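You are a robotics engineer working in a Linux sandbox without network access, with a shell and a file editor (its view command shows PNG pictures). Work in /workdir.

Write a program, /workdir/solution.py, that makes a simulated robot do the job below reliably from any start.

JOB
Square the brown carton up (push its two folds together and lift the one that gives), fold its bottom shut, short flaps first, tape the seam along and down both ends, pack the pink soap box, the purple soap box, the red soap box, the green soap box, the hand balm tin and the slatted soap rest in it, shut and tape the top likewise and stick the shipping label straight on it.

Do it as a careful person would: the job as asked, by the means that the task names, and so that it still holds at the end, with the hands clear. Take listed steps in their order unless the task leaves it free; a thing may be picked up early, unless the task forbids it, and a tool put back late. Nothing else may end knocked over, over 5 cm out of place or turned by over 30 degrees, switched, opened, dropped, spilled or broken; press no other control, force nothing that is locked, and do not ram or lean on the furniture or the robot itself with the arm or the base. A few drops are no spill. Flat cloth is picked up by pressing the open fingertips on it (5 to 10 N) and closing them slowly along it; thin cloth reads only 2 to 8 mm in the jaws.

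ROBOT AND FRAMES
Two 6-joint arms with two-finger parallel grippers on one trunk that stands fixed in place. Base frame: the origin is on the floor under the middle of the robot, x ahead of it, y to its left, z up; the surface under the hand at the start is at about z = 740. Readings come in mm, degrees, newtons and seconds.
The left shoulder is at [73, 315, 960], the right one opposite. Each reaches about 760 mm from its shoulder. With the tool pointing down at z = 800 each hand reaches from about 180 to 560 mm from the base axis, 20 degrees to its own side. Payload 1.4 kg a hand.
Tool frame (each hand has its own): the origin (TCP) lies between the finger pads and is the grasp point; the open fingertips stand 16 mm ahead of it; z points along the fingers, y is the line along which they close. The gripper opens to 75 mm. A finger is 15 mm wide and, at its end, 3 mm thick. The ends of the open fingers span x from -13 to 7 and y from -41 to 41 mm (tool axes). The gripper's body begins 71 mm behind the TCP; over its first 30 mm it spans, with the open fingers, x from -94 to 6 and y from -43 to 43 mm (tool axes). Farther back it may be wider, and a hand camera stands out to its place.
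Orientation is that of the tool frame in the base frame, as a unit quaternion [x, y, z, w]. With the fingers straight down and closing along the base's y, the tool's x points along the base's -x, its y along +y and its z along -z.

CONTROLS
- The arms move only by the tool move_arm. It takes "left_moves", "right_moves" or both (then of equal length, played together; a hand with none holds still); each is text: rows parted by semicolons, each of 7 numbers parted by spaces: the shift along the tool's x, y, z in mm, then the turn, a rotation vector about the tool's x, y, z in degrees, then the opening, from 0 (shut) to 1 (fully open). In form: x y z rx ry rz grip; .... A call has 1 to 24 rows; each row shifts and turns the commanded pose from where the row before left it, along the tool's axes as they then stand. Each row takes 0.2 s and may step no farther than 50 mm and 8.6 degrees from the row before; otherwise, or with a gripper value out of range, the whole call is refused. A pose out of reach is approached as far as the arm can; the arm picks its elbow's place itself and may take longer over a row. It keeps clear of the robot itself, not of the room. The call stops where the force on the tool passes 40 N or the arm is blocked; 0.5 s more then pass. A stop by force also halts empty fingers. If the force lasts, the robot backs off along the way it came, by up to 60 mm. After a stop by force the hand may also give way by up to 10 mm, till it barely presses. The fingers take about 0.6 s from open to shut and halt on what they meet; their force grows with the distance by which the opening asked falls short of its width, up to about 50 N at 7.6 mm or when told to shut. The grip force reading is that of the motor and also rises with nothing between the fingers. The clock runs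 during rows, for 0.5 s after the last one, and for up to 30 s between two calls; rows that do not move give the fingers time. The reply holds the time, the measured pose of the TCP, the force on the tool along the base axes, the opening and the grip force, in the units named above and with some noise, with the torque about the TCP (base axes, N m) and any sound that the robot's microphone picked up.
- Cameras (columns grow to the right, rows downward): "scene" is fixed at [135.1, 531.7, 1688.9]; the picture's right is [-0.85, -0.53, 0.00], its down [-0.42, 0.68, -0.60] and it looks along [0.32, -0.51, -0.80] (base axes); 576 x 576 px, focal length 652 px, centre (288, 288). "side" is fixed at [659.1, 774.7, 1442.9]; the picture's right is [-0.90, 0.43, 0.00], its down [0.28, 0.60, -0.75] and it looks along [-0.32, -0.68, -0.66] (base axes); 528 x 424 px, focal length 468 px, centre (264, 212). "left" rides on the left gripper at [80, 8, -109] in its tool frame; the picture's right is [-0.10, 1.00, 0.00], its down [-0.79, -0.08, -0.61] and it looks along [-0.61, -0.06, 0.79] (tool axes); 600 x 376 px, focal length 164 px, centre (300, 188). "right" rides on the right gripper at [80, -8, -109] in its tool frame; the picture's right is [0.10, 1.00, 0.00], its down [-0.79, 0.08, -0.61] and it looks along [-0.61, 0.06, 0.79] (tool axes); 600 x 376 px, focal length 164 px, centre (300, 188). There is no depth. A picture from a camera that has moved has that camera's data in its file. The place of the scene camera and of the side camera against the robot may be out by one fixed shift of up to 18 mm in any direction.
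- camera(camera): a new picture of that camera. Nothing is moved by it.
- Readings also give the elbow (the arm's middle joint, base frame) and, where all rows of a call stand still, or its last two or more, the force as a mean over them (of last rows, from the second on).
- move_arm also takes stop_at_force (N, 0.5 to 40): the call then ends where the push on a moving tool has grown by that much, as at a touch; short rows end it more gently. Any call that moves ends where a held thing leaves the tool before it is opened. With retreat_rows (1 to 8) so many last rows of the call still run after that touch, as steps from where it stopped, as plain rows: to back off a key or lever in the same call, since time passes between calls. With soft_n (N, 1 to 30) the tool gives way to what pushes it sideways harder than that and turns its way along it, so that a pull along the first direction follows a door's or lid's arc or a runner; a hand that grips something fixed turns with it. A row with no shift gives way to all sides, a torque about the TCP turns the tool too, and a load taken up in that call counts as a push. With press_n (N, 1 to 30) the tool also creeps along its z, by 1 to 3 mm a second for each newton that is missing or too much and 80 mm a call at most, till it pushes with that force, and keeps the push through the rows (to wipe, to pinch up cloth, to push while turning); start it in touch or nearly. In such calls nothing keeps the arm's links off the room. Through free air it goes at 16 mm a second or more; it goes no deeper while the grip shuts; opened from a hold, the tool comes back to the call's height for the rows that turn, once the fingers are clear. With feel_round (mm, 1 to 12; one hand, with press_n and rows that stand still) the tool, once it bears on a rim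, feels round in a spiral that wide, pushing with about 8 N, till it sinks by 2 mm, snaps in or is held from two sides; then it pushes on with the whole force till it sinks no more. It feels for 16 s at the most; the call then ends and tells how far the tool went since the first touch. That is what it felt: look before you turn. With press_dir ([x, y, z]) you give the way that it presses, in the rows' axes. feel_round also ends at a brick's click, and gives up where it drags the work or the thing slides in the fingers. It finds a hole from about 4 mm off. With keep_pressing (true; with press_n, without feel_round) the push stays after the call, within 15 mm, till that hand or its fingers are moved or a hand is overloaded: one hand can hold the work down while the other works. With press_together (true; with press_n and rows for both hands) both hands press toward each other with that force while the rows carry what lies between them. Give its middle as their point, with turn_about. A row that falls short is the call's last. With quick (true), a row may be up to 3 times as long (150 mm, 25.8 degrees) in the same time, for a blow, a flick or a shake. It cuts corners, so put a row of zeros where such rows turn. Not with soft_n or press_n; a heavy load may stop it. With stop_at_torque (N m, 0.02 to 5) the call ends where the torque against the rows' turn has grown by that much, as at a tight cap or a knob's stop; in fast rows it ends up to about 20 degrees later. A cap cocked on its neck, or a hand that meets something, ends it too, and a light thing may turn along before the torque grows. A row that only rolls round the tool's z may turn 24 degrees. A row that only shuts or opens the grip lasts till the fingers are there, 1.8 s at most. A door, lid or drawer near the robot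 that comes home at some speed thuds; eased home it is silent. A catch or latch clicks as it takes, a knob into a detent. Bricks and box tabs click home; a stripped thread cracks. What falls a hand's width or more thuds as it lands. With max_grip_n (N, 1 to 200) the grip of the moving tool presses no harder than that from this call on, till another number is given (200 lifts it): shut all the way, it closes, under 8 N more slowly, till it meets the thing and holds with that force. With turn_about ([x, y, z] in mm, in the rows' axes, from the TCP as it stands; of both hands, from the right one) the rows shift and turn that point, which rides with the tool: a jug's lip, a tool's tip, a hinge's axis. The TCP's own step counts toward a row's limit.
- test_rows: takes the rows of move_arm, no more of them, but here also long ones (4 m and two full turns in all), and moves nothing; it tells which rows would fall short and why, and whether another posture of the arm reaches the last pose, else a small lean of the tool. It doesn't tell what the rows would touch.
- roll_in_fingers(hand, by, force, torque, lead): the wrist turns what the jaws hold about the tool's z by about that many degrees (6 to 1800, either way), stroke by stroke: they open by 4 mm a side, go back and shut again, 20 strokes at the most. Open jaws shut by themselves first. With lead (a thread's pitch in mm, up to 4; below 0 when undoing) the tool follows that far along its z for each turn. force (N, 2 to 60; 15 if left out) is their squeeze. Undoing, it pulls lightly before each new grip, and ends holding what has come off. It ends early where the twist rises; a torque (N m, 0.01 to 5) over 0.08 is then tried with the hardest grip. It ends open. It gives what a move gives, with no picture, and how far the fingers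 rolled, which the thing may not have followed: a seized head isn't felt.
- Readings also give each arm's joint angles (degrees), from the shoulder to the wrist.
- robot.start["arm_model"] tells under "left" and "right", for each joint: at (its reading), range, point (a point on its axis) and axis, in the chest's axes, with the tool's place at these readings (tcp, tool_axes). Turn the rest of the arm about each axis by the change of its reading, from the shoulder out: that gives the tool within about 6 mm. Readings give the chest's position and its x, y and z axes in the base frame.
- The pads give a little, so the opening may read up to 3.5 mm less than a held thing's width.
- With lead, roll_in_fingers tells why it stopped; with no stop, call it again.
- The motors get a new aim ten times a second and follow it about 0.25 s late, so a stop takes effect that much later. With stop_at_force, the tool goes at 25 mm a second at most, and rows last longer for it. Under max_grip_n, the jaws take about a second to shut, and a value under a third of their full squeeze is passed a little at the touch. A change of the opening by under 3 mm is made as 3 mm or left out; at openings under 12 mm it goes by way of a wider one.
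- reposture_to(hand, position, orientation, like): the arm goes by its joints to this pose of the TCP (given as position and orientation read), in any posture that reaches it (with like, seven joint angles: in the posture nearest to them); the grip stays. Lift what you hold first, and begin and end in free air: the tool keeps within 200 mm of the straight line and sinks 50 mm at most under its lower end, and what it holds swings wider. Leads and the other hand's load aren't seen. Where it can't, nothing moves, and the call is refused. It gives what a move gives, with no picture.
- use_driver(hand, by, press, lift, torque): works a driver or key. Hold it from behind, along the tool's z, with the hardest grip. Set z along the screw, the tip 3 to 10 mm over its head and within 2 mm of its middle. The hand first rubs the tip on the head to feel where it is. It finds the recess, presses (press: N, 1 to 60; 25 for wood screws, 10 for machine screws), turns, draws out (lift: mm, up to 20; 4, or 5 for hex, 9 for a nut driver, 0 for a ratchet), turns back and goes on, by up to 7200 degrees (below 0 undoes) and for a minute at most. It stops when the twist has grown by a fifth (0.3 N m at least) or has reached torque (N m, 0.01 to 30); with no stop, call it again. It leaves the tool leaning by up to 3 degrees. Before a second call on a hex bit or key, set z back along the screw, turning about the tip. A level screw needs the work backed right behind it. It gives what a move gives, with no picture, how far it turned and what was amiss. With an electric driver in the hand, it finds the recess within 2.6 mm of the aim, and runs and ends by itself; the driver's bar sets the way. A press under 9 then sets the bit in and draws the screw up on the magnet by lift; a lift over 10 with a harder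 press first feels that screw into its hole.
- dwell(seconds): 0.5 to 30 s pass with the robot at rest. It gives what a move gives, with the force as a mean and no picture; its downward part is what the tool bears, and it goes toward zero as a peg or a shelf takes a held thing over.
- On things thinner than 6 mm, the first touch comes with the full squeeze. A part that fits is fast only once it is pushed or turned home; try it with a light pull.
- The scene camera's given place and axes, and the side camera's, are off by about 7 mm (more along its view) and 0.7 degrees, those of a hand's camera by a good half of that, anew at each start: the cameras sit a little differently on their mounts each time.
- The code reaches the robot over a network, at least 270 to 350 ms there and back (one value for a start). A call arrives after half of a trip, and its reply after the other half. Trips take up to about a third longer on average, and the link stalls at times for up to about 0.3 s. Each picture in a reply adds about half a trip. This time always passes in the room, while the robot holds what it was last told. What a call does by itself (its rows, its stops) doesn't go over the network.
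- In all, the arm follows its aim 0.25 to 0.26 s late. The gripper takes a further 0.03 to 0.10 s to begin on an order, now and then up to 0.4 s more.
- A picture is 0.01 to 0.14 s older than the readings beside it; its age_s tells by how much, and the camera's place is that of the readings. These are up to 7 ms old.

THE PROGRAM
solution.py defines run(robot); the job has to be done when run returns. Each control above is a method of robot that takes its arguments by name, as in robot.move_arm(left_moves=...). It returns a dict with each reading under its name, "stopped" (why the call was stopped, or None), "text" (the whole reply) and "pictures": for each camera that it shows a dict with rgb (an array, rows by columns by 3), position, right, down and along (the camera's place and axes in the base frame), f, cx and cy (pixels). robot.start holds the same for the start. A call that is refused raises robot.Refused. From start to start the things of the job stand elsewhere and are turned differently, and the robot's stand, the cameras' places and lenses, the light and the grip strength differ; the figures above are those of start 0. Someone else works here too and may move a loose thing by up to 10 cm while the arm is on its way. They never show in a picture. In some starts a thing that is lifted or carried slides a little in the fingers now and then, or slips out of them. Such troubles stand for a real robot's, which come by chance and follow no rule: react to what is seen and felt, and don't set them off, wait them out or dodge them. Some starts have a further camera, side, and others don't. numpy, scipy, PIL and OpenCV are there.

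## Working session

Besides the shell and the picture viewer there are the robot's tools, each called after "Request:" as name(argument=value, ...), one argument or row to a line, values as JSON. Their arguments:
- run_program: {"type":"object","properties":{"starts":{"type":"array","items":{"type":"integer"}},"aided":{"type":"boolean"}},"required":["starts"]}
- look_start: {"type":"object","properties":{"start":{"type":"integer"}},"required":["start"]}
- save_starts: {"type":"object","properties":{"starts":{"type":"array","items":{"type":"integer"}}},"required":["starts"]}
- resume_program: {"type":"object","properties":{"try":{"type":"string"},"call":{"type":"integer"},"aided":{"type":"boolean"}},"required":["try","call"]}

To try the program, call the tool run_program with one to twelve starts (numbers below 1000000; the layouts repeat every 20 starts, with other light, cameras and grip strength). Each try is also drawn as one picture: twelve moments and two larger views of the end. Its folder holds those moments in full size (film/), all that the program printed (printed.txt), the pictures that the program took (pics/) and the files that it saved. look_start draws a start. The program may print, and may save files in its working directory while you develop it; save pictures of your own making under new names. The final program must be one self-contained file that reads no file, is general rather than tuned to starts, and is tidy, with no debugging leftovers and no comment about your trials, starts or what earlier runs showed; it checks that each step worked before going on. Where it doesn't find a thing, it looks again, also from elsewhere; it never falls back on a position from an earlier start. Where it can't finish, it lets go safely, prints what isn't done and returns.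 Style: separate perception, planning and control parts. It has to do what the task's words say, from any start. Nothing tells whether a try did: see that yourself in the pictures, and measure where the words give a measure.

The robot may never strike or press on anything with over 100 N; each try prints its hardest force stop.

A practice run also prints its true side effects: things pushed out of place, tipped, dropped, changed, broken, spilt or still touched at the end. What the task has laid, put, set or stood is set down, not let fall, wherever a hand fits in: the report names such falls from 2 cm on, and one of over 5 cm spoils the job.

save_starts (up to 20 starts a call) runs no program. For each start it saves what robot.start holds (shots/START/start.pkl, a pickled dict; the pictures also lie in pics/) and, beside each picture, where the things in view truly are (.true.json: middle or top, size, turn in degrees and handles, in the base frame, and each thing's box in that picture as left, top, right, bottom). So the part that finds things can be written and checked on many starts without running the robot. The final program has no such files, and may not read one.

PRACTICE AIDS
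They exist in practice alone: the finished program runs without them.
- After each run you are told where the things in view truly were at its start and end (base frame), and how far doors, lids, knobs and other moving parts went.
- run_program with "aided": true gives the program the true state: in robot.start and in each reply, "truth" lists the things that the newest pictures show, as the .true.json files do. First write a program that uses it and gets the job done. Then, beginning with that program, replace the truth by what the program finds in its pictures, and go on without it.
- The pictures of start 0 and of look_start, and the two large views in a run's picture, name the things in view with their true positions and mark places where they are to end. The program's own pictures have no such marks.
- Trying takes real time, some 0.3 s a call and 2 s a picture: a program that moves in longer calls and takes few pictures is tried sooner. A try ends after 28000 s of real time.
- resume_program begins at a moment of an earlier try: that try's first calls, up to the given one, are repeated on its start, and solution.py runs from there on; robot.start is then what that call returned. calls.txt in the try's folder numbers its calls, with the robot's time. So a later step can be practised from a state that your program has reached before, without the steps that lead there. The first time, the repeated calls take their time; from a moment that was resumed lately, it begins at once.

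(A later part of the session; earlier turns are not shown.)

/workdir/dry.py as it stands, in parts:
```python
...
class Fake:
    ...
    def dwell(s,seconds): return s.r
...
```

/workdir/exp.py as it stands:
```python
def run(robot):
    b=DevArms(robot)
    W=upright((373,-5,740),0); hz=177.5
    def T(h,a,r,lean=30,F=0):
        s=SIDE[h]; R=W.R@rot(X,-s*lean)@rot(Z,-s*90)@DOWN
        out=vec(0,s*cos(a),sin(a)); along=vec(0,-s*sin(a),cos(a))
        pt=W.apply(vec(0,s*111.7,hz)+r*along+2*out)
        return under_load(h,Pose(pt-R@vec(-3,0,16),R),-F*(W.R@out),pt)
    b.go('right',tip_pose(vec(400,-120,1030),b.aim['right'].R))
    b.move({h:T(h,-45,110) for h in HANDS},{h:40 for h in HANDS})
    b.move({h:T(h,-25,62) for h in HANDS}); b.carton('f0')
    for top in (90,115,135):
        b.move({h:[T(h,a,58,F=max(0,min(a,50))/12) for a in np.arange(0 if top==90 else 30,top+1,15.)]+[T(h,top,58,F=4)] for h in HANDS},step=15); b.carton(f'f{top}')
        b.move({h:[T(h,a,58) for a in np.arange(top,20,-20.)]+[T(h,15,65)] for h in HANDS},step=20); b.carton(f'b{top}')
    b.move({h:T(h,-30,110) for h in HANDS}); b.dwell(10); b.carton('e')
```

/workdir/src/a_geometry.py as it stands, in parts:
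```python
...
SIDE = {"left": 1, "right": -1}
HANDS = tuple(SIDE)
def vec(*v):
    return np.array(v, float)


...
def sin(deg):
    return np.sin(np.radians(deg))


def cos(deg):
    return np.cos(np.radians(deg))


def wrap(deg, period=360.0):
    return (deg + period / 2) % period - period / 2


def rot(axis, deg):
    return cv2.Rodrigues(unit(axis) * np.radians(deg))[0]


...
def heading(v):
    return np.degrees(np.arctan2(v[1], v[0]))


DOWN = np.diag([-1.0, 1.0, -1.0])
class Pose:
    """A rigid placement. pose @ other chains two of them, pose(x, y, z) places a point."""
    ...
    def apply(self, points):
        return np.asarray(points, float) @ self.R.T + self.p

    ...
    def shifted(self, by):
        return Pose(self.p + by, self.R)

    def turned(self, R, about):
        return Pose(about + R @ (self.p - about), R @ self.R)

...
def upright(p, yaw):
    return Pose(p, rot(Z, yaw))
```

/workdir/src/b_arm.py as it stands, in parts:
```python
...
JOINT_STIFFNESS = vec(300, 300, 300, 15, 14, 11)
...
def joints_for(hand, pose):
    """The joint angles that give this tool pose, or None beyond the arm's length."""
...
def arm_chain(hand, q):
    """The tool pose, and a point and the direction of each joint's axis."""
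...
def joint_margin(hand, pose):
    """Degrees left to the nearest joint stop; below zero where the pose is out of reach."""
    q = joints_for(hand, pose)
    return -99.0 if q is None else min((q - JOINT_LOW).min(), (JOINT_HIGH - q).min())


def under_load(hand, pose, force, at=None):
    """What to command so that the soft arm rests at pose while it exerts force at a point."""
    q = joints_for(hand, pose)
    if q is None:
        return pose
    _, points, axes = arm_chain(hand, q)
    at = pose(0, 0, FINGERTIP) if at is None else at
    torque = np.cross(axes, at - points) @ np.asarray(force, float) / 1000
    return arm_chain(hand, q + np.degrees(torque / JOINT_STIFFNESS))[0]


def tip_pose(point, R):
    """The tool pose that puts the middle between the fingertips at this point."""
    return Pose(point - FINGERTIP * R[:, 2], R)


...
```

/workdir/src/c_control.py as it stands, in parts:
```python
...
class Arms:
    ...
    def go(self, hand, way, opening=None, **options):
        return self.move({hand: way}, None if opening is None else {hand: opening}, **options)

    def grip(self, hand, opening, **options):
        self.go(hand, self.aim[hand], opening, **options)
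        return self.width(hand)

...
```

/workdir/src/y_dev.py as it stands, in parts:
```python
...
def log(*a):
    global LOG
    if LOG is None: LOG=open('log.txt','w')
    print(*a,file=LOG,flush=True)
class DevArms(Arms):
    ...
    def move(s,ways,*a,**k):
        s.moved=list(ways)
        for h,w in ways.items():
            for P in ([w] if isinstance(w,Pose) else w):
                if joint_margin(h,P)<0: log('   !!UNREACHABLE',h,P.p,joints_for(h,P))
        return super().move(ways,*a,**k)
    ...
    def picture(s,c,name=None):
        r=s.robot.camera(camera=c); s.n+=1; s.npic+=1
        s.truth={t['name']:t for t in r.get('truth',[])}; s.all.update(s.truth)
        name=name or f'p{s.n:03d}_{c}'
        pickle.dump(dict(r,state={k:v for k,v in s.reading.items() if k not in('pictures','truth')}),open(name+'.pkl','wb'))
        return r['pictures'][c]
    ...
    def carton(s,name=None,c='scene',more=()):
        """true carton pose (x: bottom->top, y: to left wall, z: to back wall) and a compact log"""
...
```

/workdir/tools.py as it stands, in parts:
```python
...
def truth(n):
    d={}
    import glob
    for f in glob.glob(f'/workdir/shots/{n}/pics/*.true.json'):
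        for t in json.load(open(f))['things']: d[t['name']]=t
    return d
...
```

View /workdir/tmp/a.png

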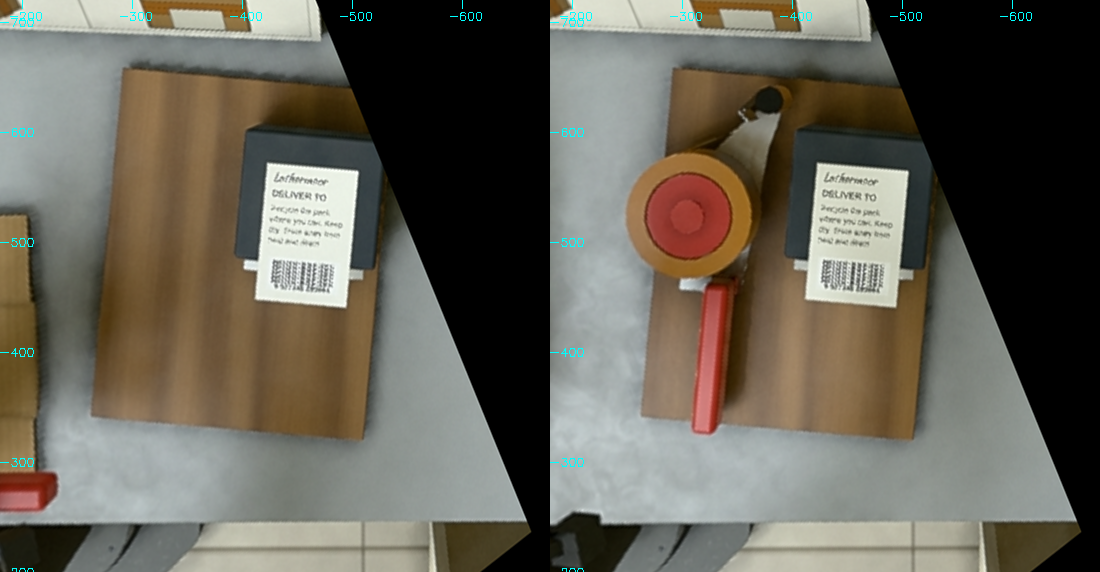

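```bash
cd /workdir && python3 - <<'E'
s=open('src/b_arm.py').read()
old=s[s.index('def under_load'):s.index('def tip_pose')]
new='''def under_load(hand, pose, *loads):
    """What to command so that the soft arm rests at pose while it exerts loads: (force, point)."""
    q = joints_for(hand, pose)
    if q is None:
        return pose
    _, points, axes = arm_chain(hand, q)
    torque = sum(np.cross(axes, at - points) @ np.asarray(force, float) for force, at in loads) / 1000
    return arm_chain(hand, q + np.degrees(torque / JOINT_STIFFNESS))[0]


'''
open('src/b_arm.py','w').write(s.replace(old,new))
E
cat > lib1.py <<'E'
def stand(C):
    """level frame on the table under a standing carton; x across the seam"""
    return upright((*C.p[:2],740),wrap(heading(C.R[:,1])-90,180))
def yaw_turn(b,W0,W1,top=261):
    best=[]
    for h in HANDS:
      for k in (1,-1):
        for turn in (wrap(W1.yaw-W0.yaw),wrap(W1.yaw-W0.yaw+180)):
          for fin in (90,-90):
            for tilt in (-30,-15,0,15,30):
                L=tip_pose(vec(k*81.7,0,top-35),rot(X,tilt)@rot(Z,fin)@DOWN)
                way=[upright(W0.p+(W1.p-W0.p)*t+Z*up,W0.yaw+turn*t)@L for t,up in ((0,55),(0,0),(0,15),(.33,15),(.66,15),(1,15),(1,0),(1,55))]
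                best.append((round(min(joint_margin(h,P) for P in way)-abs(turn)/20-abs(tilt)/10,1),h,k,turn,fin,tilt,way))
    best.sort(key=lambda r:-r[0]); log([r[:6] for r in best[:4]])
    h,way=best[0][1],best[0][-1]
    b.go(h,[way[0].shifted(Z*20),way[1]],50); b.grip(h,0); b.go(h,way[2:7],step=20); b.grip(h,40); b.go(h,way[7])
def long_T(W,h,a,r,hz,F=0,lean=45):
    s=SIDE[h]; R=W.R@rot(Z,-90)@rot(X,-s*lean)@rot(Z,-s*90)@DOWN
    out=vec(s*cos(a),0,sin(a)); along=vec(-s*sin(a),0,cos(a))
    pt=W.apply(vec(s*81.7,0,hz)+r*along+3.5*out)
    return under_load(h,Pose(pt-R@vec(7,0,16),R),(-F*(W.R@out),pt))
def fold_long(b,W,hz):
    b.move({h:long_T(W,h,-50,110,hz) for h in HANDS},{h:50 for h in HANDS})
    b.move({h:long_T(W,h,-30,60,hz) for h in HANDS})
    b.move({h:[long_T(W,h,a,52,hz,F=max(0,min(a,50))/10) for a in np.arange(0,91,15.)]+[long_T(W,h,92,52,hz,F=7)] for h in HANDS},step=15); b.carton('l1')
    b.move({h:[long_T(W,h,a,52,hz) for a in (80,60,40,20)]+[long_T(W,h,-20,110,hz)] for h in HANDS},step=20)
GUN_COM=vec(124,10,0); ROLLER=vec(232,-32,0)
def gun_aim(G,T,*loads): return under_load('right',G@T,(4.8*Z,G.apply(GUN_COM)),*loads)
NAT=Pose((20,0,-4),DOWN); FLIP=Pose((45,0,-4),rot(Y,-25)@np.diag([1.,-1,-1]))
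def gun_truth(b,c='scene',name=None):
    b.picture(c,name); t=b.truth.get('red tape gun'); log('   gun',t and {k:t[k] for k in('centre','yaw','tilt','handles')}); return t
def take_gun(b,G,T):
    P=G@T; b.go('right',[P.shifted(Z*150),P.shifted(Z*60)],65); b.go('right',P,step=20); b.grip('right',0)
    b.go('right',[gun_aim(G,T),gun_aim(G.shifted(Z*30),T),gun_aim(G.shifted(Z*110),T)],step=25)
def lay_gun(b,G,T):
    b.go('right',[gun_aim(G.shifted(Z*110),T),gun_aim(G.shifted(Z*15),T)]); b.go('right',[gun_aim(G,T),G@T],step=7); b.grip('right',65); b.go('right',(G@T).shifted(Z*110))
E
cat > exp0.py <<'E'
def run(robot):
    b=DevArms(robot)
    b.move({h:tip_pose(vec(330,SIDE[h]*220,1040),rot(Y,-15)@DOWN) for h in HANDS})
    C=b.carton('a'); W=stand(C) if C else upright((378,-8,740),3)
    W1=upright((350,20,740),75)
    yaw_turn(b,W,W1)
    b.move({h:tip_pose(vec(330,SIDE[h]*220,1040),rot(Y,-15)@DOWN) for h in HANDS})
    C=b.carton('b'); W=stand(C) if C else W1
    fold_long(b,W,181.5); b.carton('c')
    G0=upright((403,-332,780),-5); G1=upright((360,-277,780),-85)
    take_gun(b,G0,NAT); lay_gun(b,G1,NAT); gun_truth(b,name='g1')
    b.go('right',[(G1@NAT).shifted(Z*150).turned(rot(Z,a),G1.p) for a in (0,60,120)])
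    take_gun(b,G1,FLIP); gun_truth(b,name='g2')
E
cat lib1.py exp0.py > exp.py; ./mk && python3 dry.py 25
```

```text
   !!UNREACHABLE left [ 395.2  188.6 1005.8] [ -4.5  22.4  76.1  91.8 -44.  104.7]
   !!UNREACHABLE left [ 383.4  144.6 1039.9] [-11.8  20.2  71.1  91.9 -44.9  94.5]
   gun None
   gun None
min arm gap (25, 147.5) min joint margin (-6, 144.3) time 166.5
```

```bash
cd /workdir && sed -i 's/R=W.R@rot(Z,-90)@rot(X,-s\*lean)@rot(Z,-s\*90)@DOWN$/R=W.R@rot(Z,-90)@rot(Y,-(s>0)*14*(90-a)\/90)@rot(X,-s*lean)@rot(Z,-s*90)@DOWN/; s/log(\[r\[:6\]/log("opts",[r[:6]/' lib1.py && cat lib1.py exp0.py > exp.py; ./mk && python3 dry.py 25
```

```text
opts [(np.float64(9.4), 'left', -1, np.float64(72.0), -90, -30), (np.float64(-18.2), 'right', -1, np.float64(72.0), 90, 0), (np.float64(-18.2), 'right', -1, np.float64(72.0), -90, 0), (np.float64(-23.4), 'right', -1, np.float64(72.0), 90, 15)]
   gun None
   gun None
min arm gap (26, 147.7) min joint margin (7, 134.1) time 166.7
```

Request:
resume_program(
  try="025_start3",
  call=90,
  aided=true,
)

```text
start 3: the program ran to its end; ended at 194 s after 30 calls; force stops 1, the hardest at 50 N; side effects: pk gun is still touched; picture: runs/026_start3/film.png
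truly, at the start (base frame, mm): pink soap box middle [342.0, 325.0, 766.0], turned -79.0 degrees; brown carton inside top [344.0, 58.0, 823.0], turned -88.0 degrees; purple soap box middle [355.0, 236.0, 766.0], turned -81.0 degrees; red soap box middle [454.0, 340.0, 766.0], turned -83.0 degrees; green soap box middle [467.0, 251.0, 766.0], turned -85.0 degrees; hand balm tin middle [553.0, 356.0, 763.0], turned -82.0 degrees; slatted soap rest middle [581.0, 267.0, 760.0], turned 8.0 degrees; shipping label middle [521.0, -464.0, 826.0], turned -95.0 degrees; brown carton back bottom flap middle [302.0, -103.0, 751.0], turned to 0.0 degrees (shut 90.0, open 0.0); brown carton back wall middle [394.0, -100.0, 751.0], turned to 178.0 degrees (shut 90.0, open 0.0); brown carton front bottom flap middle [297.0, 57.0, 742.0], turned to 0.0 degrees (shut 90.0, open 0.0); brown carton left bottom flap middle [300.0, 87.0, 748.0], turned to 0.0 degrees (shut 90.0, open 0.0); brown carton right wall middle [395.0, -130.0, 745.0], turned to 2.0 degrees (shut 90.0, open 0.0); order board middle [460.0, 296.0, 745.0], turned -82.0 degrees; brown carton left wall middle [388.0, 90.0, 748.0], turned to 2.0 degrees (shut 90.0, open 0.0); brown carton back top flap middle [485.0, -97.0, 751.0], turned to 0.0 degrees (shut 90.0, open 0.0)
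truly, at the end (base frame, mm): brown carton middle [335.0, -61.0, 871.0], turned -19.0 degrees; pink soap box middle [342.0, 325.0, 766.0], turned -79.0 degrees; brown carton inside top [362.0, 16.0, 916.0], turned -19.0 degrees; purple soap box middle [355.0, 236.0, 766.0], turned -81.0 degrees; red soap box middle [454.0, 340.0, 766.0], turned -83.0 degrees; green soap box middle [467.0, 251.0, 766.0], turned -85.0 degrees; hand balm tin middle [553.0, 356.0, 763.0], turned -82.0 degrees; slatted soap rest middle [581.0, 267.0, 760.0], turned 8.0 degrees; shipping label middle [521.0, -464.0, 826.0], turned -95.0 degrees; red tape gun middle [393.0, -364.0, 891.0], turned -83.0 degrees; brown carton back bottom flap middle [391.0, 90.0, 963.0], turned to 4.0 degrees (shut 90.0, open 0.0); brown carton back wall middle [392.0, 93.0, 871.0], turned to 90.9 degrees (shut 90.0, open 0.0); brown carton left bottom flap middle [296.0, 39.0, 924.0], turned to 81.9 degrees (shut 90.0, open 0.0); brown carton right bottom flap middle [431.0, -7.0, 924.0], turned to 82.2 degrees (shut 90.0, open 0.0); packing tool board middle [492.0, -399.0, 745.0], turned -95.0 degrees; brown carton front bottom flap middle [337.0, -57.0, 963.0], turned to 6.3 degrees (shut 90.0, open 0.0)
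truly, parts that move: brown carton back bottom flap turns from 90 (shut) to 0 (open) degrees: 0 at the start, -11.3 to 15.9 on the way, 4 at the end; brown carton back wall turns from 90 (shut) to 0 (open) degrees: 178 at the start, 90.2 to 178 on the way, 90.9 at the end; brown carton front bottom flap turns from 90 (shut) to 0 (open) degrees: 0 at the start, -2.1 to 16.6 on the way, 6.3 at the end; brown carton left bottom flap turns from 90 (shut) to 0 (open) degrees: 0 at the start, 0 to 149.3 on the way, 81.9 at the end; brown carton right wall turns from 90 (shut) to 0 (open) degrees: 2 at the start, 2 to 89.1 on the way, 89.1 at the end; brown carton left wall turns from 90 (shut) to 0 (open) degrees: 2 at the start, 2 to 89.8 on the way, 89.1 at the end; brown carton back top flap turns from 90 (shut) to 0 (open) degrees: 0 at the start, 0 to 1.1 on the way, 1.1 at the end; brown carton right bottom flap turns from 90 (shut) to 0 (open) degrees: -0 at the start, -0 to 151.5 on the way, 82.2 at the end
```

```bash
cd /workdir && ./lg | cut -c1-170; ./sh b l1 c g1 g2 c=5 s=.55
```

```text
/workdir/runs/026_start3
[1] l t=135.5 p=[ 325.2 220.2 1055.9] e=[-0.7 0.2 0.4] r=[-0.3 0.1 -0.3] F=[-2.1 0.3 -1.3] w=40.0
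[1] r t=135.5 p=[ 325.6 -218.4 1056.6] e=[-0.3 1.6 1.1] r=[ 0.3 -0.2 0.4] F=[-1.4 0. -1.7] w=39.6
 [2] carton a p=[378.7 -8.2 871.4] yaw=3.3 th=90 roll=0 res=3 BBF=-11 FBF=-1 LBF=82 LW=88 RBF=82
opts [(np.float64(9.5), 'left', -1, np.float64(71.67188608902501), -90, -30), (np.float64(-17.7), 'right', -1, np.float64(71.67188608902501), -90, 0), (np.float64(-18.1),
[3] l t=139.5 p=[296.2 -5.1 979.8] e=[-0.5 -0.1 -0.1] r=[-0.1 0.4 0.2] F=[ 1.6 -1.8 1.5] w=49.9
[4] l t=141.2 p=[295.8 -4.5 979.9] e=[-0.9 0.5 0. ] r=[-0.1 0.3 -0.1] F=[-1.3 0.6 0.9] w=2.6
[5] l t=144.5 p=[317.7 -58.1 982.2] e=[-3.4 -1.3 2.3] r=[-0.5 0.6 -0.1] F=[ 0.2 -0.7 0.4] w=2.6
[6] l t=145.7 p=[318.2 -57.9 982. ] e=[-2.9 -1.1 2.1] r=[-0.5 0.5 -0.2] F=[ 0.5 -1.5 0.7] w=39.6
[7] l t=147.0 p=[ 318.8 -58. 1036.1] e=[-2.3 -1.2 1.2] r=[-0.8 0.4 -0.2] F=[-1.6 2.6 -1.5] w=39.6
[8] l t=149.2 p=[ 325. 218.7 1054.9] e=[-0.9 -1.3 -0.6] r=[-0.4 -0.2 -0.3] F=[ 2.3 -0.7 1.8] w=39.6
[8] r t=149.2 p=[ 325.8 -218.2 1056.8] e=[-0.1 1.8 1.3] r=[ 0.4 -0.2 0.4] F=[-1.8 -0.4 -1.6] w=39.6
 [9] carton b p=[356.2 24.2 871.4] yaw=70.4 th=90 roll=-0 res=2 BBF=-11 BTF=1 FBF=-2 LBF=82 LW=87 RBF=82
[10] l t=153.6 p=[ 408.4 191. 1005.1] e=[-0.6 0.3 0.5] r=[0. 0.3 0.1] F=[-2.4 -1.7 -0.8] w=49.5
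[10] r t=153.6 p=[ 296.6 -139.2 1007.9] e=[-1.1 1.1 2.1] r=[-0.1 0.1 -0.1] F=[ 1.3 -0.5 0.7] w=49.5
[11] l t=155.0 p=[390.7 140.2 986.3] e=[-1.1 0.2 -0.8] r=[-0.4 0.1 -0.4] F=[ 2.7 -0.2 1.4] w=49.5
[11] r t=155.0 p=[314.4 -88.7 991. ] e=[-1.2 1.2 3. ] r=[ 0.1 -0. 0.2] F=[-2.9 -1.6 -1.2] w=49.5
[12] l t=158.3 p=[387. 117.5 933.8] e=[18.4 51.3 3.1] r=[13.4 -6.6 3. ] F=[1.9 2.6 1.4] w=49.5
[12] r t=158.3 p=[315.8 -56.1 934.9] e=[-18.4 -34.2 9.7] r=[-7.3 3.9 -0.9] F=[-1.8 -4.8 6.8] w=49.5
 TEXT[12] ['stopped in row 13 (right hand): the force on the tool passed its limit at 50 N (the readings are from after the stop); the commanded pose is now the measured 
 [13] carton l1 p=[364.5 21.5 871.3] yaw=71.0 th=90 roll=-0 res=0 BBF=16 FBF=17 LBF=82 LW=90 RBF=82
[14] l t=161.9 p=[ 394.6 143.8 1038. ] e=[-0.3 -3.5 -1.2] r=[-2.5 1.1 -0.5] F=[-3.9 -1.2 -2.8] w=49.5
[14] r t=161.9 p=[ 312.9 -94.3 1035.3] e=[-0.1 3.1 -4.6] r=[ 0.3 -0. 0.1] F=[-0.7 -0.1 -1. ] w=49.5
 [15] carton c p=[363.5 16. 871.2] yaw=70.3 th=90 roll=-0 res=1 BBF=4 FBF=6 LBF=82 LW=89 RBF=82
[16] r t=166.1 p=[ 426.6 -327.5 830.5] e=[ 3.7 6.2 -5.5] r=[ 0.9 -0.3 0.2] F=[ 0.5 -0.1 1.2] w=64.7
[17] r t=167.5 p=[ 425. -327.4 769.8] e=[ 2.1 6.3 -6.2] r=[ 0.9 -0.2 0.2] F=[0.6 0.1 0.9] w=64.7
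[18] r t=169.1 p=[ 425.5 -327.6 769.9] e=[ 2.6 6.1 -6.1] r=[ 0.7 -0.4 -0.2] F=[-3.6 -0.2 1.8] w=21.8
[19] r t=171.3 p=[ 425.3 -329. 879.4] e=[-4.2 4.8 -9.3] r=[ 0.4 1.3 -0.2] F=[ 4. -0.2 -4.8] w=21.8
[20] r t=175.0 p=[ 364.7 -291.8 788.7] e=[-0.6 8.8 -3.4] r=[1.5 0.3 0.3] F=[ 1. -0.4 -3.3] w=21.8
[21] r t=176.7 p=[ 364.9 -290.3 772.2] e=[ 3.2 6.6 -3.8] r=[ 0.7 -0.2 0.1] F=[ 0.7 -1.7 8.9] w=21.8
[22] r t=178.1 p=[ 364.1 -290.4 771.5] e=[ 2.4 6.5 -4.5] r=[ 0.9 -0. -0.1] F=[ 0.4 -1.2 0.7] w=65.3
[23] r t=179.6 p=[ 364.1 -291.5 880. ] e=[ 2.4 5.4 -6. ] r=[ 0.8 -0.1 -0.1] F=[ 0.2 0.2 -2. ] w=65.3
 gun {'centre': [386.0, -360.0, 780.0], 'yaw': -84.0, 'tilt': 0, 'handles': [[359.0, -269.0, 780.0]]}
[25] r t=184.5 p=[ 378.1 -260.6 920.3] e=[ 1.7 4.9 -5.7] r=[0.8 0.1 0. ] F=[ 2.5 -0.3 0.4] w=65.3
[26] r t=187.8 p=[ 366.4 -315.7 830.7] e=[ 2.5 6.1 -5.3] r=[ 0.9 -0.1 0.2] F=[ 0.7 -0.8 1. ] w=65.3
[27] r t=189.2 p=[ 366.8 -314.6 770.8] e=[ 2.9 7.2 -5.2] r=[ 1.1 -0.2 0.2] F=[-0.1 0.6 4.2] w=65.3
[28] r t=190.7 p=[ 365. -316.9 771.3] e=[ 1.1 4.9 -4.7] r=[ 0.4 -0.3 -0. ] F=[ 0.3 -0.1 0.1] w=22.0
[29] r t=192.9 p=[ 366. -319.6 881.6] e=[ 0.1 10.3 -13.5] r=[3.6 0.9 0.2] F=[ 1.5 0.8 -4.5] w=22.0
 gun {'centre': [393.0, -364.0, 891.0], 'yaw': -83.0, 'tilt': 4, 'handles': [[364.0, -273.0, 887.0]]}
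```

View /workdir/tmp/a.png

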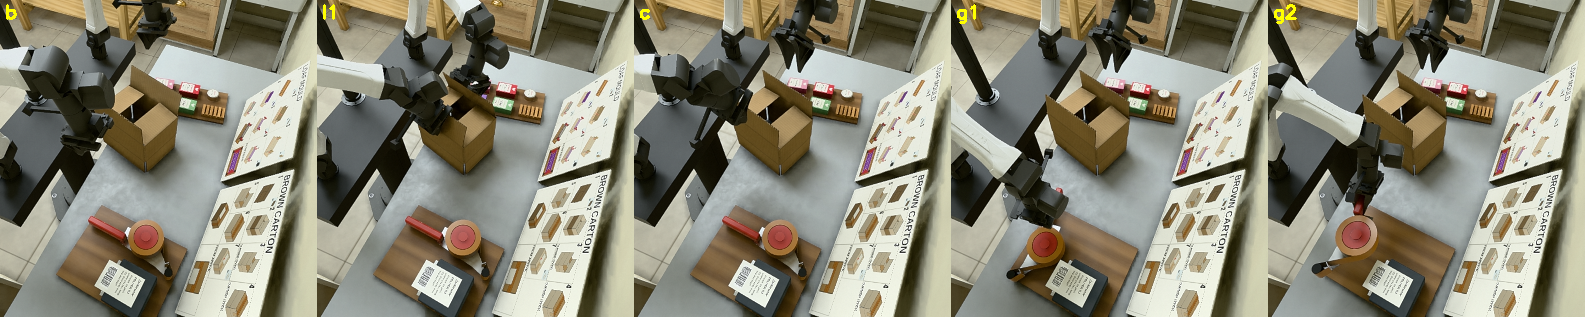

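```bash
cd /workdir
cat > exp0.py <<'E'
def run(robot):
    b=DevArms(robot); b.verbose=False
    W=upright((373,-5,740),0); hz=177.5
    def T(h,a,r,lean=30,F=0):
        s=SIDE[h]; R=W.R@rot(X,-s*lean)@rot(Z,-s*90)@DOWN
        out=vec(0,s*cos(a),sin(a)); along=vec(0,-s*sin(a),cos(a))
        pt=W.apply(vec(0,s*111.7,hz)+r*along+2*out)
        return under_load(h,Pose(pt-R@vec(-3,0,16),R),(-F*(W.R@out),pt))
    b.go('right',tip_pose(vec(400,-120,1030),b.aim['right'].R))
    b.move({h:T(h,-45,110) for h in HANDS},{h:40 for h in HANDS})
    b.move({h:T(h,-25,62) for h in HANDS})
    def down(top,a0=40,**k): b.move({h:[T(h,a,58,F=max(0,min(a,50))/12,**k) for a in np.arange(a0,top+1,15.)]+[T(h,top,58,F=4,**k)] for h in HANDS},step=20)
    def up(top,**k): b.move({h:[T(h,a,58,**k) for a in np.arange(top,40,-20.)]+[T(h,35,60,**k)] for h in HANDS},step=25)
    down(112,0); b.carton('d'); up(112); b.carton('once')
    for i in range(4): down(112); up(112)
    b.carton('five')
    down(112); b.dwell(30); b.carton('d30'); up(112); b.carton('held'); b.dwell(10); b.carton('later')
    down(150,lean=20); b.carton('deep'); up(150,lean=20); b.carton('rest')
    b.move({h:T(h,-30,110) for h in HANDS}); b.carton('e')
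E
cat lib1.py exp0.py > exp.py; ./mk && python3 dry.py 24
```

```text
min arm gap (-10, 108.9) min joint margin (7, 110.1) time 110.1
```

Request:
resume_program(
  try="024_start3",
  call=71,
  aided=true,
)

```text
start 3: the program ran to its end; ended at 171 s after 29 calls; force stops 13, the hardest at 55 N; side effects: none; picture: runs/027_start3/film.png
truly, at the start (base frame, mm): pink soap box middle [342.0, 325.0, 766.0], turned -79.0 degrees; brown carton inside top [344.0, 58.0, 823.0], turned -88.0 degrees; purple soap box middle [355.0, 236.0, 766.0], turned -81.0 degrees; red soap box middle [454.0, 340.0, 766.0], turned -83.0 degrees; green soap box middle [467.0, 251.0, 766.0], turned -85.0 degrees; hand balm tin middle [553.0, 356.0, 763.0], turned -82.0 degrees; slatted soap rest middle [581.0, 267.0, 760.0], turned 8.0 degrees; shipping label middle [521.0, -464.0, 826.0], turned -95.0 degrees; brown carton back bottom flap middle [302.0, -103.0, 751.0], turned to 0.0 degrees (shut 90.0, open 0.0); brown carton back wall middle [394.0, -100.0, 751.0], turned to 178.0 degrees (shut 90.0, open 0.0); brown carton front bottom flap middle [297.0, 57.0, 742.0], turned to 0.0 degrees (shut 90.0, open 0.0); brown carton left bottom flap middle [300.0, 87.0, 748.0], turned to 0.0 degrees (shut 90.0, open 0.0); brown carton right wall middle [395.0, -130.0, 745.0], turned to 2.0 degrees (shut 90.0, open 0.0); order board middle [460.0, 296.0, 745.0], turned -82.0 degrees; brown carton left wall middle [388.0, 90.0, 748.0], turned to 2.0 degrees (shut 90.0, open 0.0); brown carton back top flap middle [485.0, -97.0, 751.0], turned to 0.0 degrees (shut 90.0, open 0.0)
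truly, at the end (base frame, mm): brown carton middle [294.0, 5.0, 871.0], turned -57.0 degrees; pink soap box middle [342.0, 325.0, 766.0], turned -79.0 degrees; brown carton inside top [362.0, 49.0, 916.0], turned -57.0 degrees; purple soap box middle [355.0, 236.0, 766.0], turned -81.0 degrees; red soap box middle [454.0, 340.0, 766.0], turned -83.0 degrees; green soap box middle [467.0, 251.0, 766.0], turned -85.0 degrees; hand balm tin middle [553.0, 356.0, 763.0], turned -82.0 degrees; slatted soap rest middle [581.0, 267.0, 760.0], turned 8.0 degrees; shipping label middle [521.0, -464.0, 826.0], turned -95.0 degrees; brown carton left bottom flap middle [314.0, 84.0, 958.0], turned to 12.5 degrees (shut 90.0, open 0.0); brown carton right bottom flap middle [436.0, -86.0, 958.0], turned to 11.9 degrees (shut 90.0, open 0.0); brown carton left wall middle [315.0, 93.0, 871.0], turned to 52.2 degrees (shut 90.0, open 0.0); brown carton right wall middle [435.0, -95.0, 871.0], turned to 52.2 degrees (shut 90.0, open 0.0); brown carton back bottom flap middle [465.0, 0.0, 961.0], turned to -14.9 degrees (shut 90.0, open 0.0); brown carton front bottom flap middle [286.0, -1.0, 962.0], turned to -13.2 degrees (shut 90.0, open 0.0); brown carton back wall middle [456.0, -6.0, 871.0], turned to 127.8 degrees (shut 90.0, open 0.0)
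truly, parts that move: brown carton back bottom flap turns from 90 (shut) to 0 (open) degrees: 0 at the start, -29.3 to 0 on the way, -14.9 at the end; brown carton back wall turns from 90 (shut) to 0 (open) degrees: 178 at the start, 93.3 to 178 on the way, 127.8 at the end; brown carton front bottom flap turns from 90 (shut) to 0 (open) degrees: 0 at the start, -29.3 to 0.7 on the way, -13.2 at the end; brown carton left bottom flap turns from 90 (shut) to 0 (open) degrees: 0 at the start, 0 to 29.1 on the way, 12.5 at the end; brown carton right wall turns from 90 (shut) to 0 (open) degrees: 2 at the start, 2 to 86.7 on the way, 52.2 at the end; brown carton left wall turns from 90 (shut) to 0 (open) degrees: 2 at the start, 2 to 86.7 on the way, 52.2 at the end; brown carton back top flap turns from 90 (shut) to 0 (open) degrees: 0 at the start, 0 to 0 on the way, 0 at the end; brown carton right bottom flap turns from 90 (shut) to 0 (open) degrees: -0 at the start, -0 to 27.7 on the way, 11.9 at the end
```

```bash
cd /workdir && ./lg | cut -c1-170
```

```text
/workdir/runs/027_start3
 TEXT[4] ['stopped in row 10 (left hand): the force on the tool passed its limit at 43 N (the readings are from after the stop); the commanded pose is now the measured on
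 [5] carton d p=[370.7 -3. 871.3] yaw=16.5 th=90 roll=-0 res=56 BBF=-28 FBF=-23 LBF=20 LW=27 RBF=20
 TEXT[6] ['stopped in row 3 (left hand): the force on the tool passed its limit at 46 N (the readings are from after the stop); the commanded pose is now the measured one
 [7] carton once p=[372. -2.6 871.3] yaw=16.7 th=90 roll=0 res=59 BBF=-29 FBF=-25 LBF=19 LW=24 RBF=19
 TEXT[8] ['stopped in row 8 (left hand): the force on the tool passed its limit at 50 N (the readings are from after the stop); the commanded pose is now the measured one
 TEXT[9] ['stopped in row 3 (left hand): the force on the tool passed its limit at 45 N (the readings are from after the stop); the commanded pose is now the measured one
 TEXT[10] ['stopped in row 8 (left hand): the force on the tool passed its limit at 48 N (the readings are from after the stop); the commanded pose is now the measured on
 TEXT[11] ['stopped in row 3 (left hand): the force on the tool passed its limit at 47 N (the readings are from after the stop); the commanded pose is now the measured on
 TEXT[12] ['stopped in row 8 (left hand): the force on the tool passed its limit at 48 N (the readings are from after the stop); the commanded pose is now the measured on
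 TEXT[13] ['stopped in row 3 (right hand): the force on the tool passed its limit at 45 N (the readings are from after the stop); the commanded pose is now the measured o
 TEXT[14] ['stopped in row 8 (left hand): the force on the tool passed its limit at 50 N (the readings are from after the stop); the commanded pose is now the measured on
 TEXT[15] ['stopped in row 3 (left hand): the force on the tool passed its limit at 46 N (the readings are from after the stop); the commanded pose is now the measured on
 [16] carton five p=[372. -2.8 871.3] yaw=12.7 th=90 roll=-0 res=59 BBF=-29 FBF=-26 LBF=21 LW=24 RBF=21
 TEXT[17] ['stopped in row 8 (left hand): the force on the tool passed its limit at 55 N (the readings are from after the stop); the commanded pose is now the measured on
 [19] carton d30 p=[373.5 -4.8 871.3] yaw=13.0 th=90 roll=-0 res=59 BBF=-29 FBF=-27 LBF=21 LW=24 RBF=22
 TEXT[20] ['stopped in row 2 (left hand): the force on the tool passed its limit at 48 N (the readings are from after the stop); the commanded pose is now the measured on
 [21] carton held p=[374. -4.5 871.2] yaw=12.8 th=90 roll=-0 res=59 BBF=-29 FBF=-27 LBF=21 LW=23 RBF=21
 [23] carton later p=[374. -4.5 871.2] yaw=12.8 th=90 roll=-0 res=59 BBF=-29 FBF=-27 LBF=21 LW=23 RBF=21
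 TEXT[24] ['left hand out of reach, approached as far as the arm can: row 6 (row 6: the arm would meet the other arm; short by 7.0 mm and 0.0 degrees)']
 [25] carton deep p=[375.5 -6.5 871.2] yaw=14.9 th=90 roll=-0 res=55 BBF=-27 FBF=-25 LBF=27 LW=28 RBF=28
 TEXT[26] ['stopped in row 3 (left hand): the force on the tool passed its limit at 40 N (the readings are from after the stop); the commanded pose is now the measured on
 [27] carton rest p=[378.8 -4. 871.3] yaw=16.5 th=90 roll=0 res=55 BBF=-29 FBF=-29 LBF=29 LW=28 RBF=28
 [29] carton e p=[375. -0.8 871.3] yaw=20.1 th=90 roll=-0 res=34 BBF=-15 FBF=-13 LBF=12 LW=52 RBF=12
```

```bash
cd /workdir && cat > exp0.py <<'E'
def run(robot):
    b=DevArms(robot); b.verbose=False
    W=upright((373,-5,740),0); hz=177.5
    def T(h,a,r,lean=30,F=0):
        s=SIDE[h]; R=W.R@rot(X,-s*lean)@rot(Z,-s*90)@DOWN
        out=vec(0,s*cos(a),sin(a)); along=vec(0,-s*sin(a),cos(a))
        pt=W.apply(vec(0,s*111.7,hz)+r*along+2*out)
        return under_load(h,Pose(pt-R@vec(-3,0,16),R),(-F*(W.R@out),pt))
    b.go('right',tip_pose(vec(400,-120,1030),b.aim['right'].R))
    b.move({h:T(h,-45,110) for h in HANDS},{h:40 for h in HANDS})
    b.move({h:T(h,-25,62) for h in HANDS}); b.verbose=True
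    for a in (-10,0,8,16,24,32,45):
        b.move({h:T(h,a,58,F=max(0,min(a,50))/12) for h in HANDS},step=5); b.carton(f'a{a}'); b.picture('left',f'l{a}')
        if a in (16,32): b.verbose=False; b.dwell(3); b.carton(); b.verbose=True
E
cat lib1.py exp0.py > exp.py; ./mk
```

```text
(no output)
```

Request:
resume_program(
  try="024_start3",
  call=71,
  aided=true,
)

```text
start 3: the program ran to its end; ended at 121 s after 28 calls; force stops 0; side effects: pk carton left bottom is still touched; pk carton right bottom is still touched; picture: runs/028_start3/film.png
truly, at the start (base frame, mm): pink soap box middle [342.0, 325.0, 766.0], turned -79.0 degrees; brown carton inside top [344.0, 58.0, 823.0], turned -88.0 degrees; purple soap box middle [355.0, 236.0, 766.0], turned -81.0 degrees; red soap box middle [454.0, 340.0, 766.0], turned -83.0 degrees; green soap box middle [467.0, 251.0, 766.0], turned -85.0 degrees; hand balm tin middle [553.0, 356.0, 763.0], turned -82.0 degrees; slatted soap rest middle [581.0, 267.0, 760.0], turned 8.0 degrees; shipping label middle [521.0, -464.0, 826.0], turned -95.0 degrees; brown carton back bottom flap middle [302.0, -103.0, 751.0], turned to 0.0 degrees (shut 90.0, open 0.0); brown carton back wall middle [394.0, -100.0, 751.0], turned to 178.0 degrees (shut 90.0, open 0.0); brown carton front bottom flap middle [297.0, 57.0, 742.0], turned to 0.0 degrees (shut 90.0, open 0.0); brown carton left bottom flap middle [300.0, 87.0, 748.0], turned to 0.0 degrees (shut 90.0, open 0.0); brown carton right wall middle [395.0, -130.0, 745.0], turned to 2.0 degrees (shut 90.0, open 0.0); order board middle [460.0, 296.0, 745.0], turned -82.0 degrees; brown carton left wall middle [388.0, 90.0, 748.0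], turned to 2.0 degrees (shut 90.0, open 0.0); brown carton back top flap middle [485.0, -97.0, 751.0], turned to 0.0 degrees (shut 90.0, open 0.0)
truly, at the end (base frame, mm): brown carton middle [292.0, -4.0, 871.0], turned -89.0 degrees; pink soap box middle [342.0, 325.0, 766.0], turned -79.0 degrees; brown carton inside top [373.0, -2.0, 916.0], turned -89.0 degrees; purple soap box middle [355.0, 236.0, 766.0], turned -81.0 degrees; red soap box middle [454.0, 340.0, 766.0], turned -83.0 degrees; green soap box middle [467.0, 251.0, 766.0], turned -85.0 degrees; hand balm tin middle [553.0, 356.0, 763.0], turned -82.0 degrees; slatted soap rest middle [581.0, 267.0, 760.0], turned 8.0 degrees; shipping label middle [521.0, -464.0, 826.0], turned -95.0 degrees; brown carton right bottom flap middle [377.0, -93.0, 950.0], turned to 38.3 degrees (shut 90.0, open 0.0); brown carton left bottom flap middle [370.0, 80.0, 950.0], turned to 39.1 degrees (shut 90.0, open 0.0); brown carton right wall middle [376.0, -119.0, 871.0], turned to 86.4 degrees (shut 90.0, open 0.0); brown carton left wall middle [371.0, 105.0, 871.0], turned to 86.4 degrees (shut 90.0, open 0.0); brown carton front bottom flap middle [292.0, -4.0, 963.0], turned to 0.2 degrees (shut 90.0, open 0.0); brown carton back bottom flap middle [461.0, -9.0, 962.0], turned to -7.6 degrees (shut 90.0, open 0.0); brown carton back wall middle [455.0, -9.0, 871.0], turned to 93.6 degrees (shut 90.0, open 0.0)
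truly, parts that move: brown carton back bottom flap turns from 90 (shut) to 0 (open) degrees: 0 at the start, -7.6 to 0 on the way, -7.6 at the end; brown carton back wall turns from 90 (shut) to 0 (open) degrees: 178 at the start, 93.3 to 178 on the way, 93.6 at the end; brown carton front bottom flap turns from 90 (shut) to 0 (open) degrees: 0 at the start, 0 to 0.7 on the way, 0.2 at the end; brown carton left bottom flap turns from 90 (shut) to 0 (open) degrees: 0 at the start, 0 to 39.1 on the way, 39.1 at the end; brown carton right wall turns from 90 (shut) to 0 (open) degrees: 2 at the start, 2 to 86.7 on the way, 86.4 at the end; brown carton left wall turns from 90 (shut) to 0 (open) degrees: 2 at the start, 2 to 86.7 on the way, 86.4 at the end; brown carton back top flap turns from 90 (shut) to 0 (open) degrees: 0 at the start, 0 to 0 on the way, 0 at the end; brown carton right bottom flap turns from 90 (shut) to 0 (open) degrees: -0 at the start, -0 to 38.3 on the way, 38.3 at the end
```

```bash
cd /workdir && ./lg | cut -c1-170; ./sh l-10 l0 l8 l16 l24 l45 c=3 s=1.1 box=100,0,500,300
```

```text
/workdir/runs/028_start3
[4] l t=96.9 p=[369.2 128.6 986.7] e=[-3.8 -0.7 0.1] r=[ 0. 0.3 -0.1] F=[-2.5 1.9 -0.7] w=40.0
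[4] r t=96.9 p=[ 371.5 -139.2 985.8] e=[-1.5 0.1 -0.8] r=[0.3 0.5 0.6] F=[-1. -0.6 -0.6] w=39.6
 [5] carton a-10 p=[373. -5. 871.2] yaw=-0.1 th=90 roll=0 res=3 BBF=-8 LW=87
[7] l t=99.4 p=[369.6 120. 988.6] e=[-3.4 0.7 0.7] r=[0.4 0.3 0. ] F=[1.1 0.9 0.6] w=40.0
[7] r t=99.4 p=[ 372. -130.1 988.2] e=[-1. -0.8 0.3] r=[0.1 0.3 0.4] F=[ 0.7 -1.1 0.5] w=39.6
 [8] carton a0 p=[373.5 -5.8 871.3] yaw=-0.4 th=90 roll=-0 res=3 BBF=-8 LBF=2 LW=86 RBF=2
[10] l t=101.7 p=[369.6 113.1 988.3] e=[-3.7 3.6 0.3] r=[0.5 0.5 0. ] F=[-0.4 1.4 2. ] w=39.8
[10] r t=101.7 p=[ 371.5 -123.1 988.3] e=[-1.8 -3.6 0.3] r=[-0.7 0.3 -0.1] F=[ 0.4 -3.4 -0.3] w=39.6
 [11] carton a8 p=[373.5 -6. 871.2] yaw=-0.5 th=0 roll=0 res=3 BBF=-8 LBF=7 LW=86 RBF=7
[13] l t=104.0 p=[369.2 108. 985.7] e=[-4.3 7.9 -1.2] r=[2. 0.4 0.3] F=[-0.6 4.2 -0.1] w=40.0
[13] r t=104.0 p=[ 371. -115.2 987.1] e=[-2.5 -5.1 0.2] r=[-1.4 0.4 -0.5] F=[-2.3 -4.3 -0.6] w=39.6
 [14] carton a16 p=[373. -6.5 871.2] yaw=-0.2 th=90 roll=0 res=3 BBF=-8 LBF=11 LW=86 RBF=12
 [17] carton p=[373. -6.5 871.2] yaw=-0.2 th=90 roll=0 res=3 BBF=-8 LBF=11 LW=86 RBF=12
[18] l t=110.7 p=[368.4 103.9 983. ] e=[-5.2 12.6 -1.4] r=[3.5 0.5 0.8] F=[-1.2 5.5 0.1] w=40.0
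[18] r t=110.7 p=[ 370.8 -113. 983.5] e=[ -2.7 -11.7 -0.9] r=[-2.6 0.9 -0.8] F=[-2.5 -6.4 -0.7] w=39.6
 [19] carton a24 p=[372.9 -7. 871.3] yaw=0.2 th=90 roll=0 res=3 BBF=-8 LBF=14 LW=86 RBF=14
[21] l t=113.0 p=[368.8 97.3 978.6] e=[-4.7 14. -2.1] r=[3.5 0.4 0.9] F=[0.1 5.2 3. ] w=40.0
[21] r t=113.0 p=[ 368.6 -108.8 978.3] e=[ -4.9 -15.5 -2.4] r=[-4. 1.2 -1.3] F=[ 0.8 -6. 2.8] w=39.6
 [22] carton a32 p=[372.9 -7. 871.3] yaw=0.2 th=90 roll=0 res=3 BBF=-8 LBF=22 LW=86 RBF=20
 [25] carton p=[372.9 -7. 871.3] yaw=0.2 th=90 roll=0 res=3 BBF=-8 LBF=23 LW=86 RBF=20
[26] l t=119.8 p=[368.9 84.3 971.5] e=[-4.1 11.5 -0.5] r=[2.9 0.1 0.8] F=[0.9 4.8 2.5] w=40.0
[26] r t=119.8 p=[369.9 -95.8 971. ] e=[ -3.1 -13. -1. ] r=[-3.2 0.5 -1. ] F=[ 1.1 -3. 4.3] w=39.6
 [27] carton a45 p=[373.5 -6.7 871.3] yaw=0.2 th=90 roll=0 res=3 BBF=-8 LBF=39 LW=86 RBF=38
```

View /workdir/tmp/a.png

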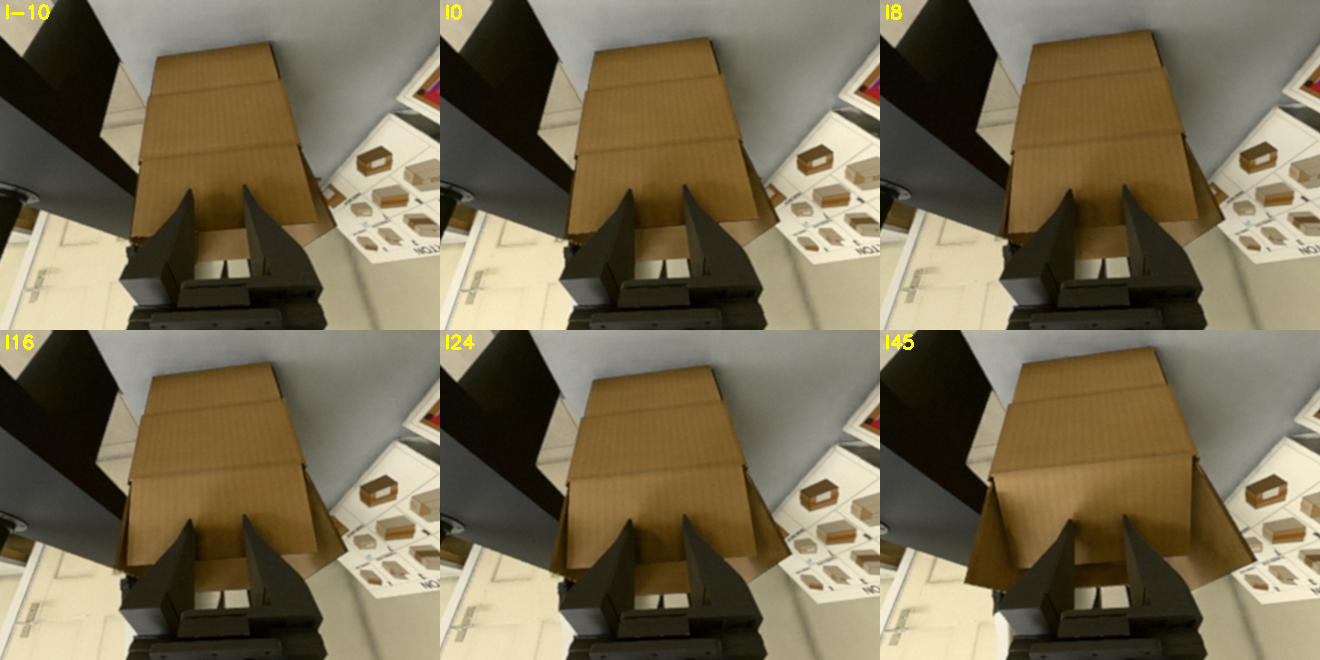

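```bash
cd /workdir
cat >> lib1.py <<'E'
OUTLINE=np.array([(7,0,16)]+[(-13-81*t,0,16-71*t) for t in np.linspace(0,1,40)])
def flap_push(V,h,half,hz,a,lean,tau,r=54,ahead=0,gap=0):
    """V: y toward the left flap. Hand pose that holds flap at angle a"""
    s=SIDE[h]; R=V.R@rot(Y,-ahead)@rot(X,-s*lean)@rot(Z,-s*90)@DOWN
    out=V.R@vec(0,s*cos(a),sin(a)); along=V.R@vec(0,-s*sin(a),cos(a))
    pts=(OUTLINE-(-3,0,16))@R.T; rad=pts@along+r
    i=np.argmin(np.where(rad<=81,pts@out,1e9))
    tip=V(0,s*half,hz)+r*along+(3.5+gap-pts[i]@out)*out
    F=tau*1000*np.interp(a,(0,15,22,45),(0,1,1,.7))/rad[i]
    return under_load(h,Pose(tip-R@vec(-3,0,16),R),(-F*out,tip+pts[i]))
def fold_short(b,W,hz,top):
    lean=lambda a:np.interp(a,(25,60,120,160),(12,30,30,12))
    T=lambda h,a,tau=.35,**k:flap_push(W,h,111.7,hz,a,lean(a),tau,**k)
    b.move({h:T(h,0,gap=35).shifted(Z*40) for h in HANDS},{h:50 for h in HANDS})
    b.move({h:T(h,0,gap=20) for h in HANDS})
    b.move({h:[T(h,a) for a in np.arange(0,41,5.)] for h in HANDS},step=10); b.carton('s40')
    b.move({h:[T(h,a) for a in np.linspace(50,top,9)] for h in HANDS},step=15); b.carton('s1')
    b.move({h:[T(h,a,0) for a in np.linspace(top-15,45,5)]+[T(h,20,0,gap=20).shifted(Z*50)] for h in HANDS},step=25)
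def fold_long(b,W,hz):
    V=W@upright((0,0,0),-90)
    lean=lambda a:np.interp(a,(20,60),(27,45))
    T=lambda h,a,tau=.48,**k:flap_push(V,h,81.7,hz,a,lean(a),tau,ahead=(h=='left')*np.interp(a,(20,80),(16,0)),**k)
    b.move({h:T(h,0,gap=45).shifted(Z*20) for h in HANDS},{h:50 for h in HANDS})
    b.move({h:T(h,0,gap=28) for h in HANDS})
    for A in (np.arange(-5,21,5.),np.arange(25,41,5.),np.arange(50,91,10.)):
        b.move({h:[T(h,a) for a in A] for h in HANDS},step=10); b.carton(f'l{A[-1]:.0f}')
    b.move({h:[T(h,a,0) for a in (75,55,35)]+[T(h,20,0,gap=40)] for h in HANDS},step=25)
def clear(b): b.move({h:tip_pose(vec(330,SIDE[h]*220,1040),rot(Y,-15)@DOWN) for h in HANDS})
E
cat > exp0.py <<'E'
def run(robot):
    b=DevArms(robot)
    W=upright((373,-5,740),0)
    b.go('right',tip_pose(vec(400,-120,1030),b.aim['right'].R))
    fold_short(b,W,177.5,125); b.verbose=False
    clear(b); C=b.carton('a'); W=stand(C) if C else W
    W1=upright((340,20,740),80)
    yaw_turn(b,W,W1); clear(b)
    C=b.carton('b'); W=stand(C) if C else W1; b.verbose=True
    fold_long(b,W,181.5); b.carton('c')
E
cat lib1.py exp0.py > exp.py; ./mk && python3 dry.py 24 | cut -c1-200
```

```text
   !!UNREACHABLE left [ 373.   130.5 1046.4] [-29.6  21.1  63.   90.  -10.4  59.8]
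   !!UNREACHABLE right [ 373.  -140.5 1046.4] [ 28.2  19.9  64.6  89.8  10.6 -61.2]
opts [(np.float64(5.8), 'left', -1, np.float64(80.0), -90, -30), (np.float64(-19.9), 'right', -1, np.float64(80.0), 90, 0), (np.float64(-23.3), 'right', -1, np.float64(80.0), -90, 0), (np.float64(-24.
min arm gap (33, 96.7) min joint margin (-4, 98.3) time 117.3
```

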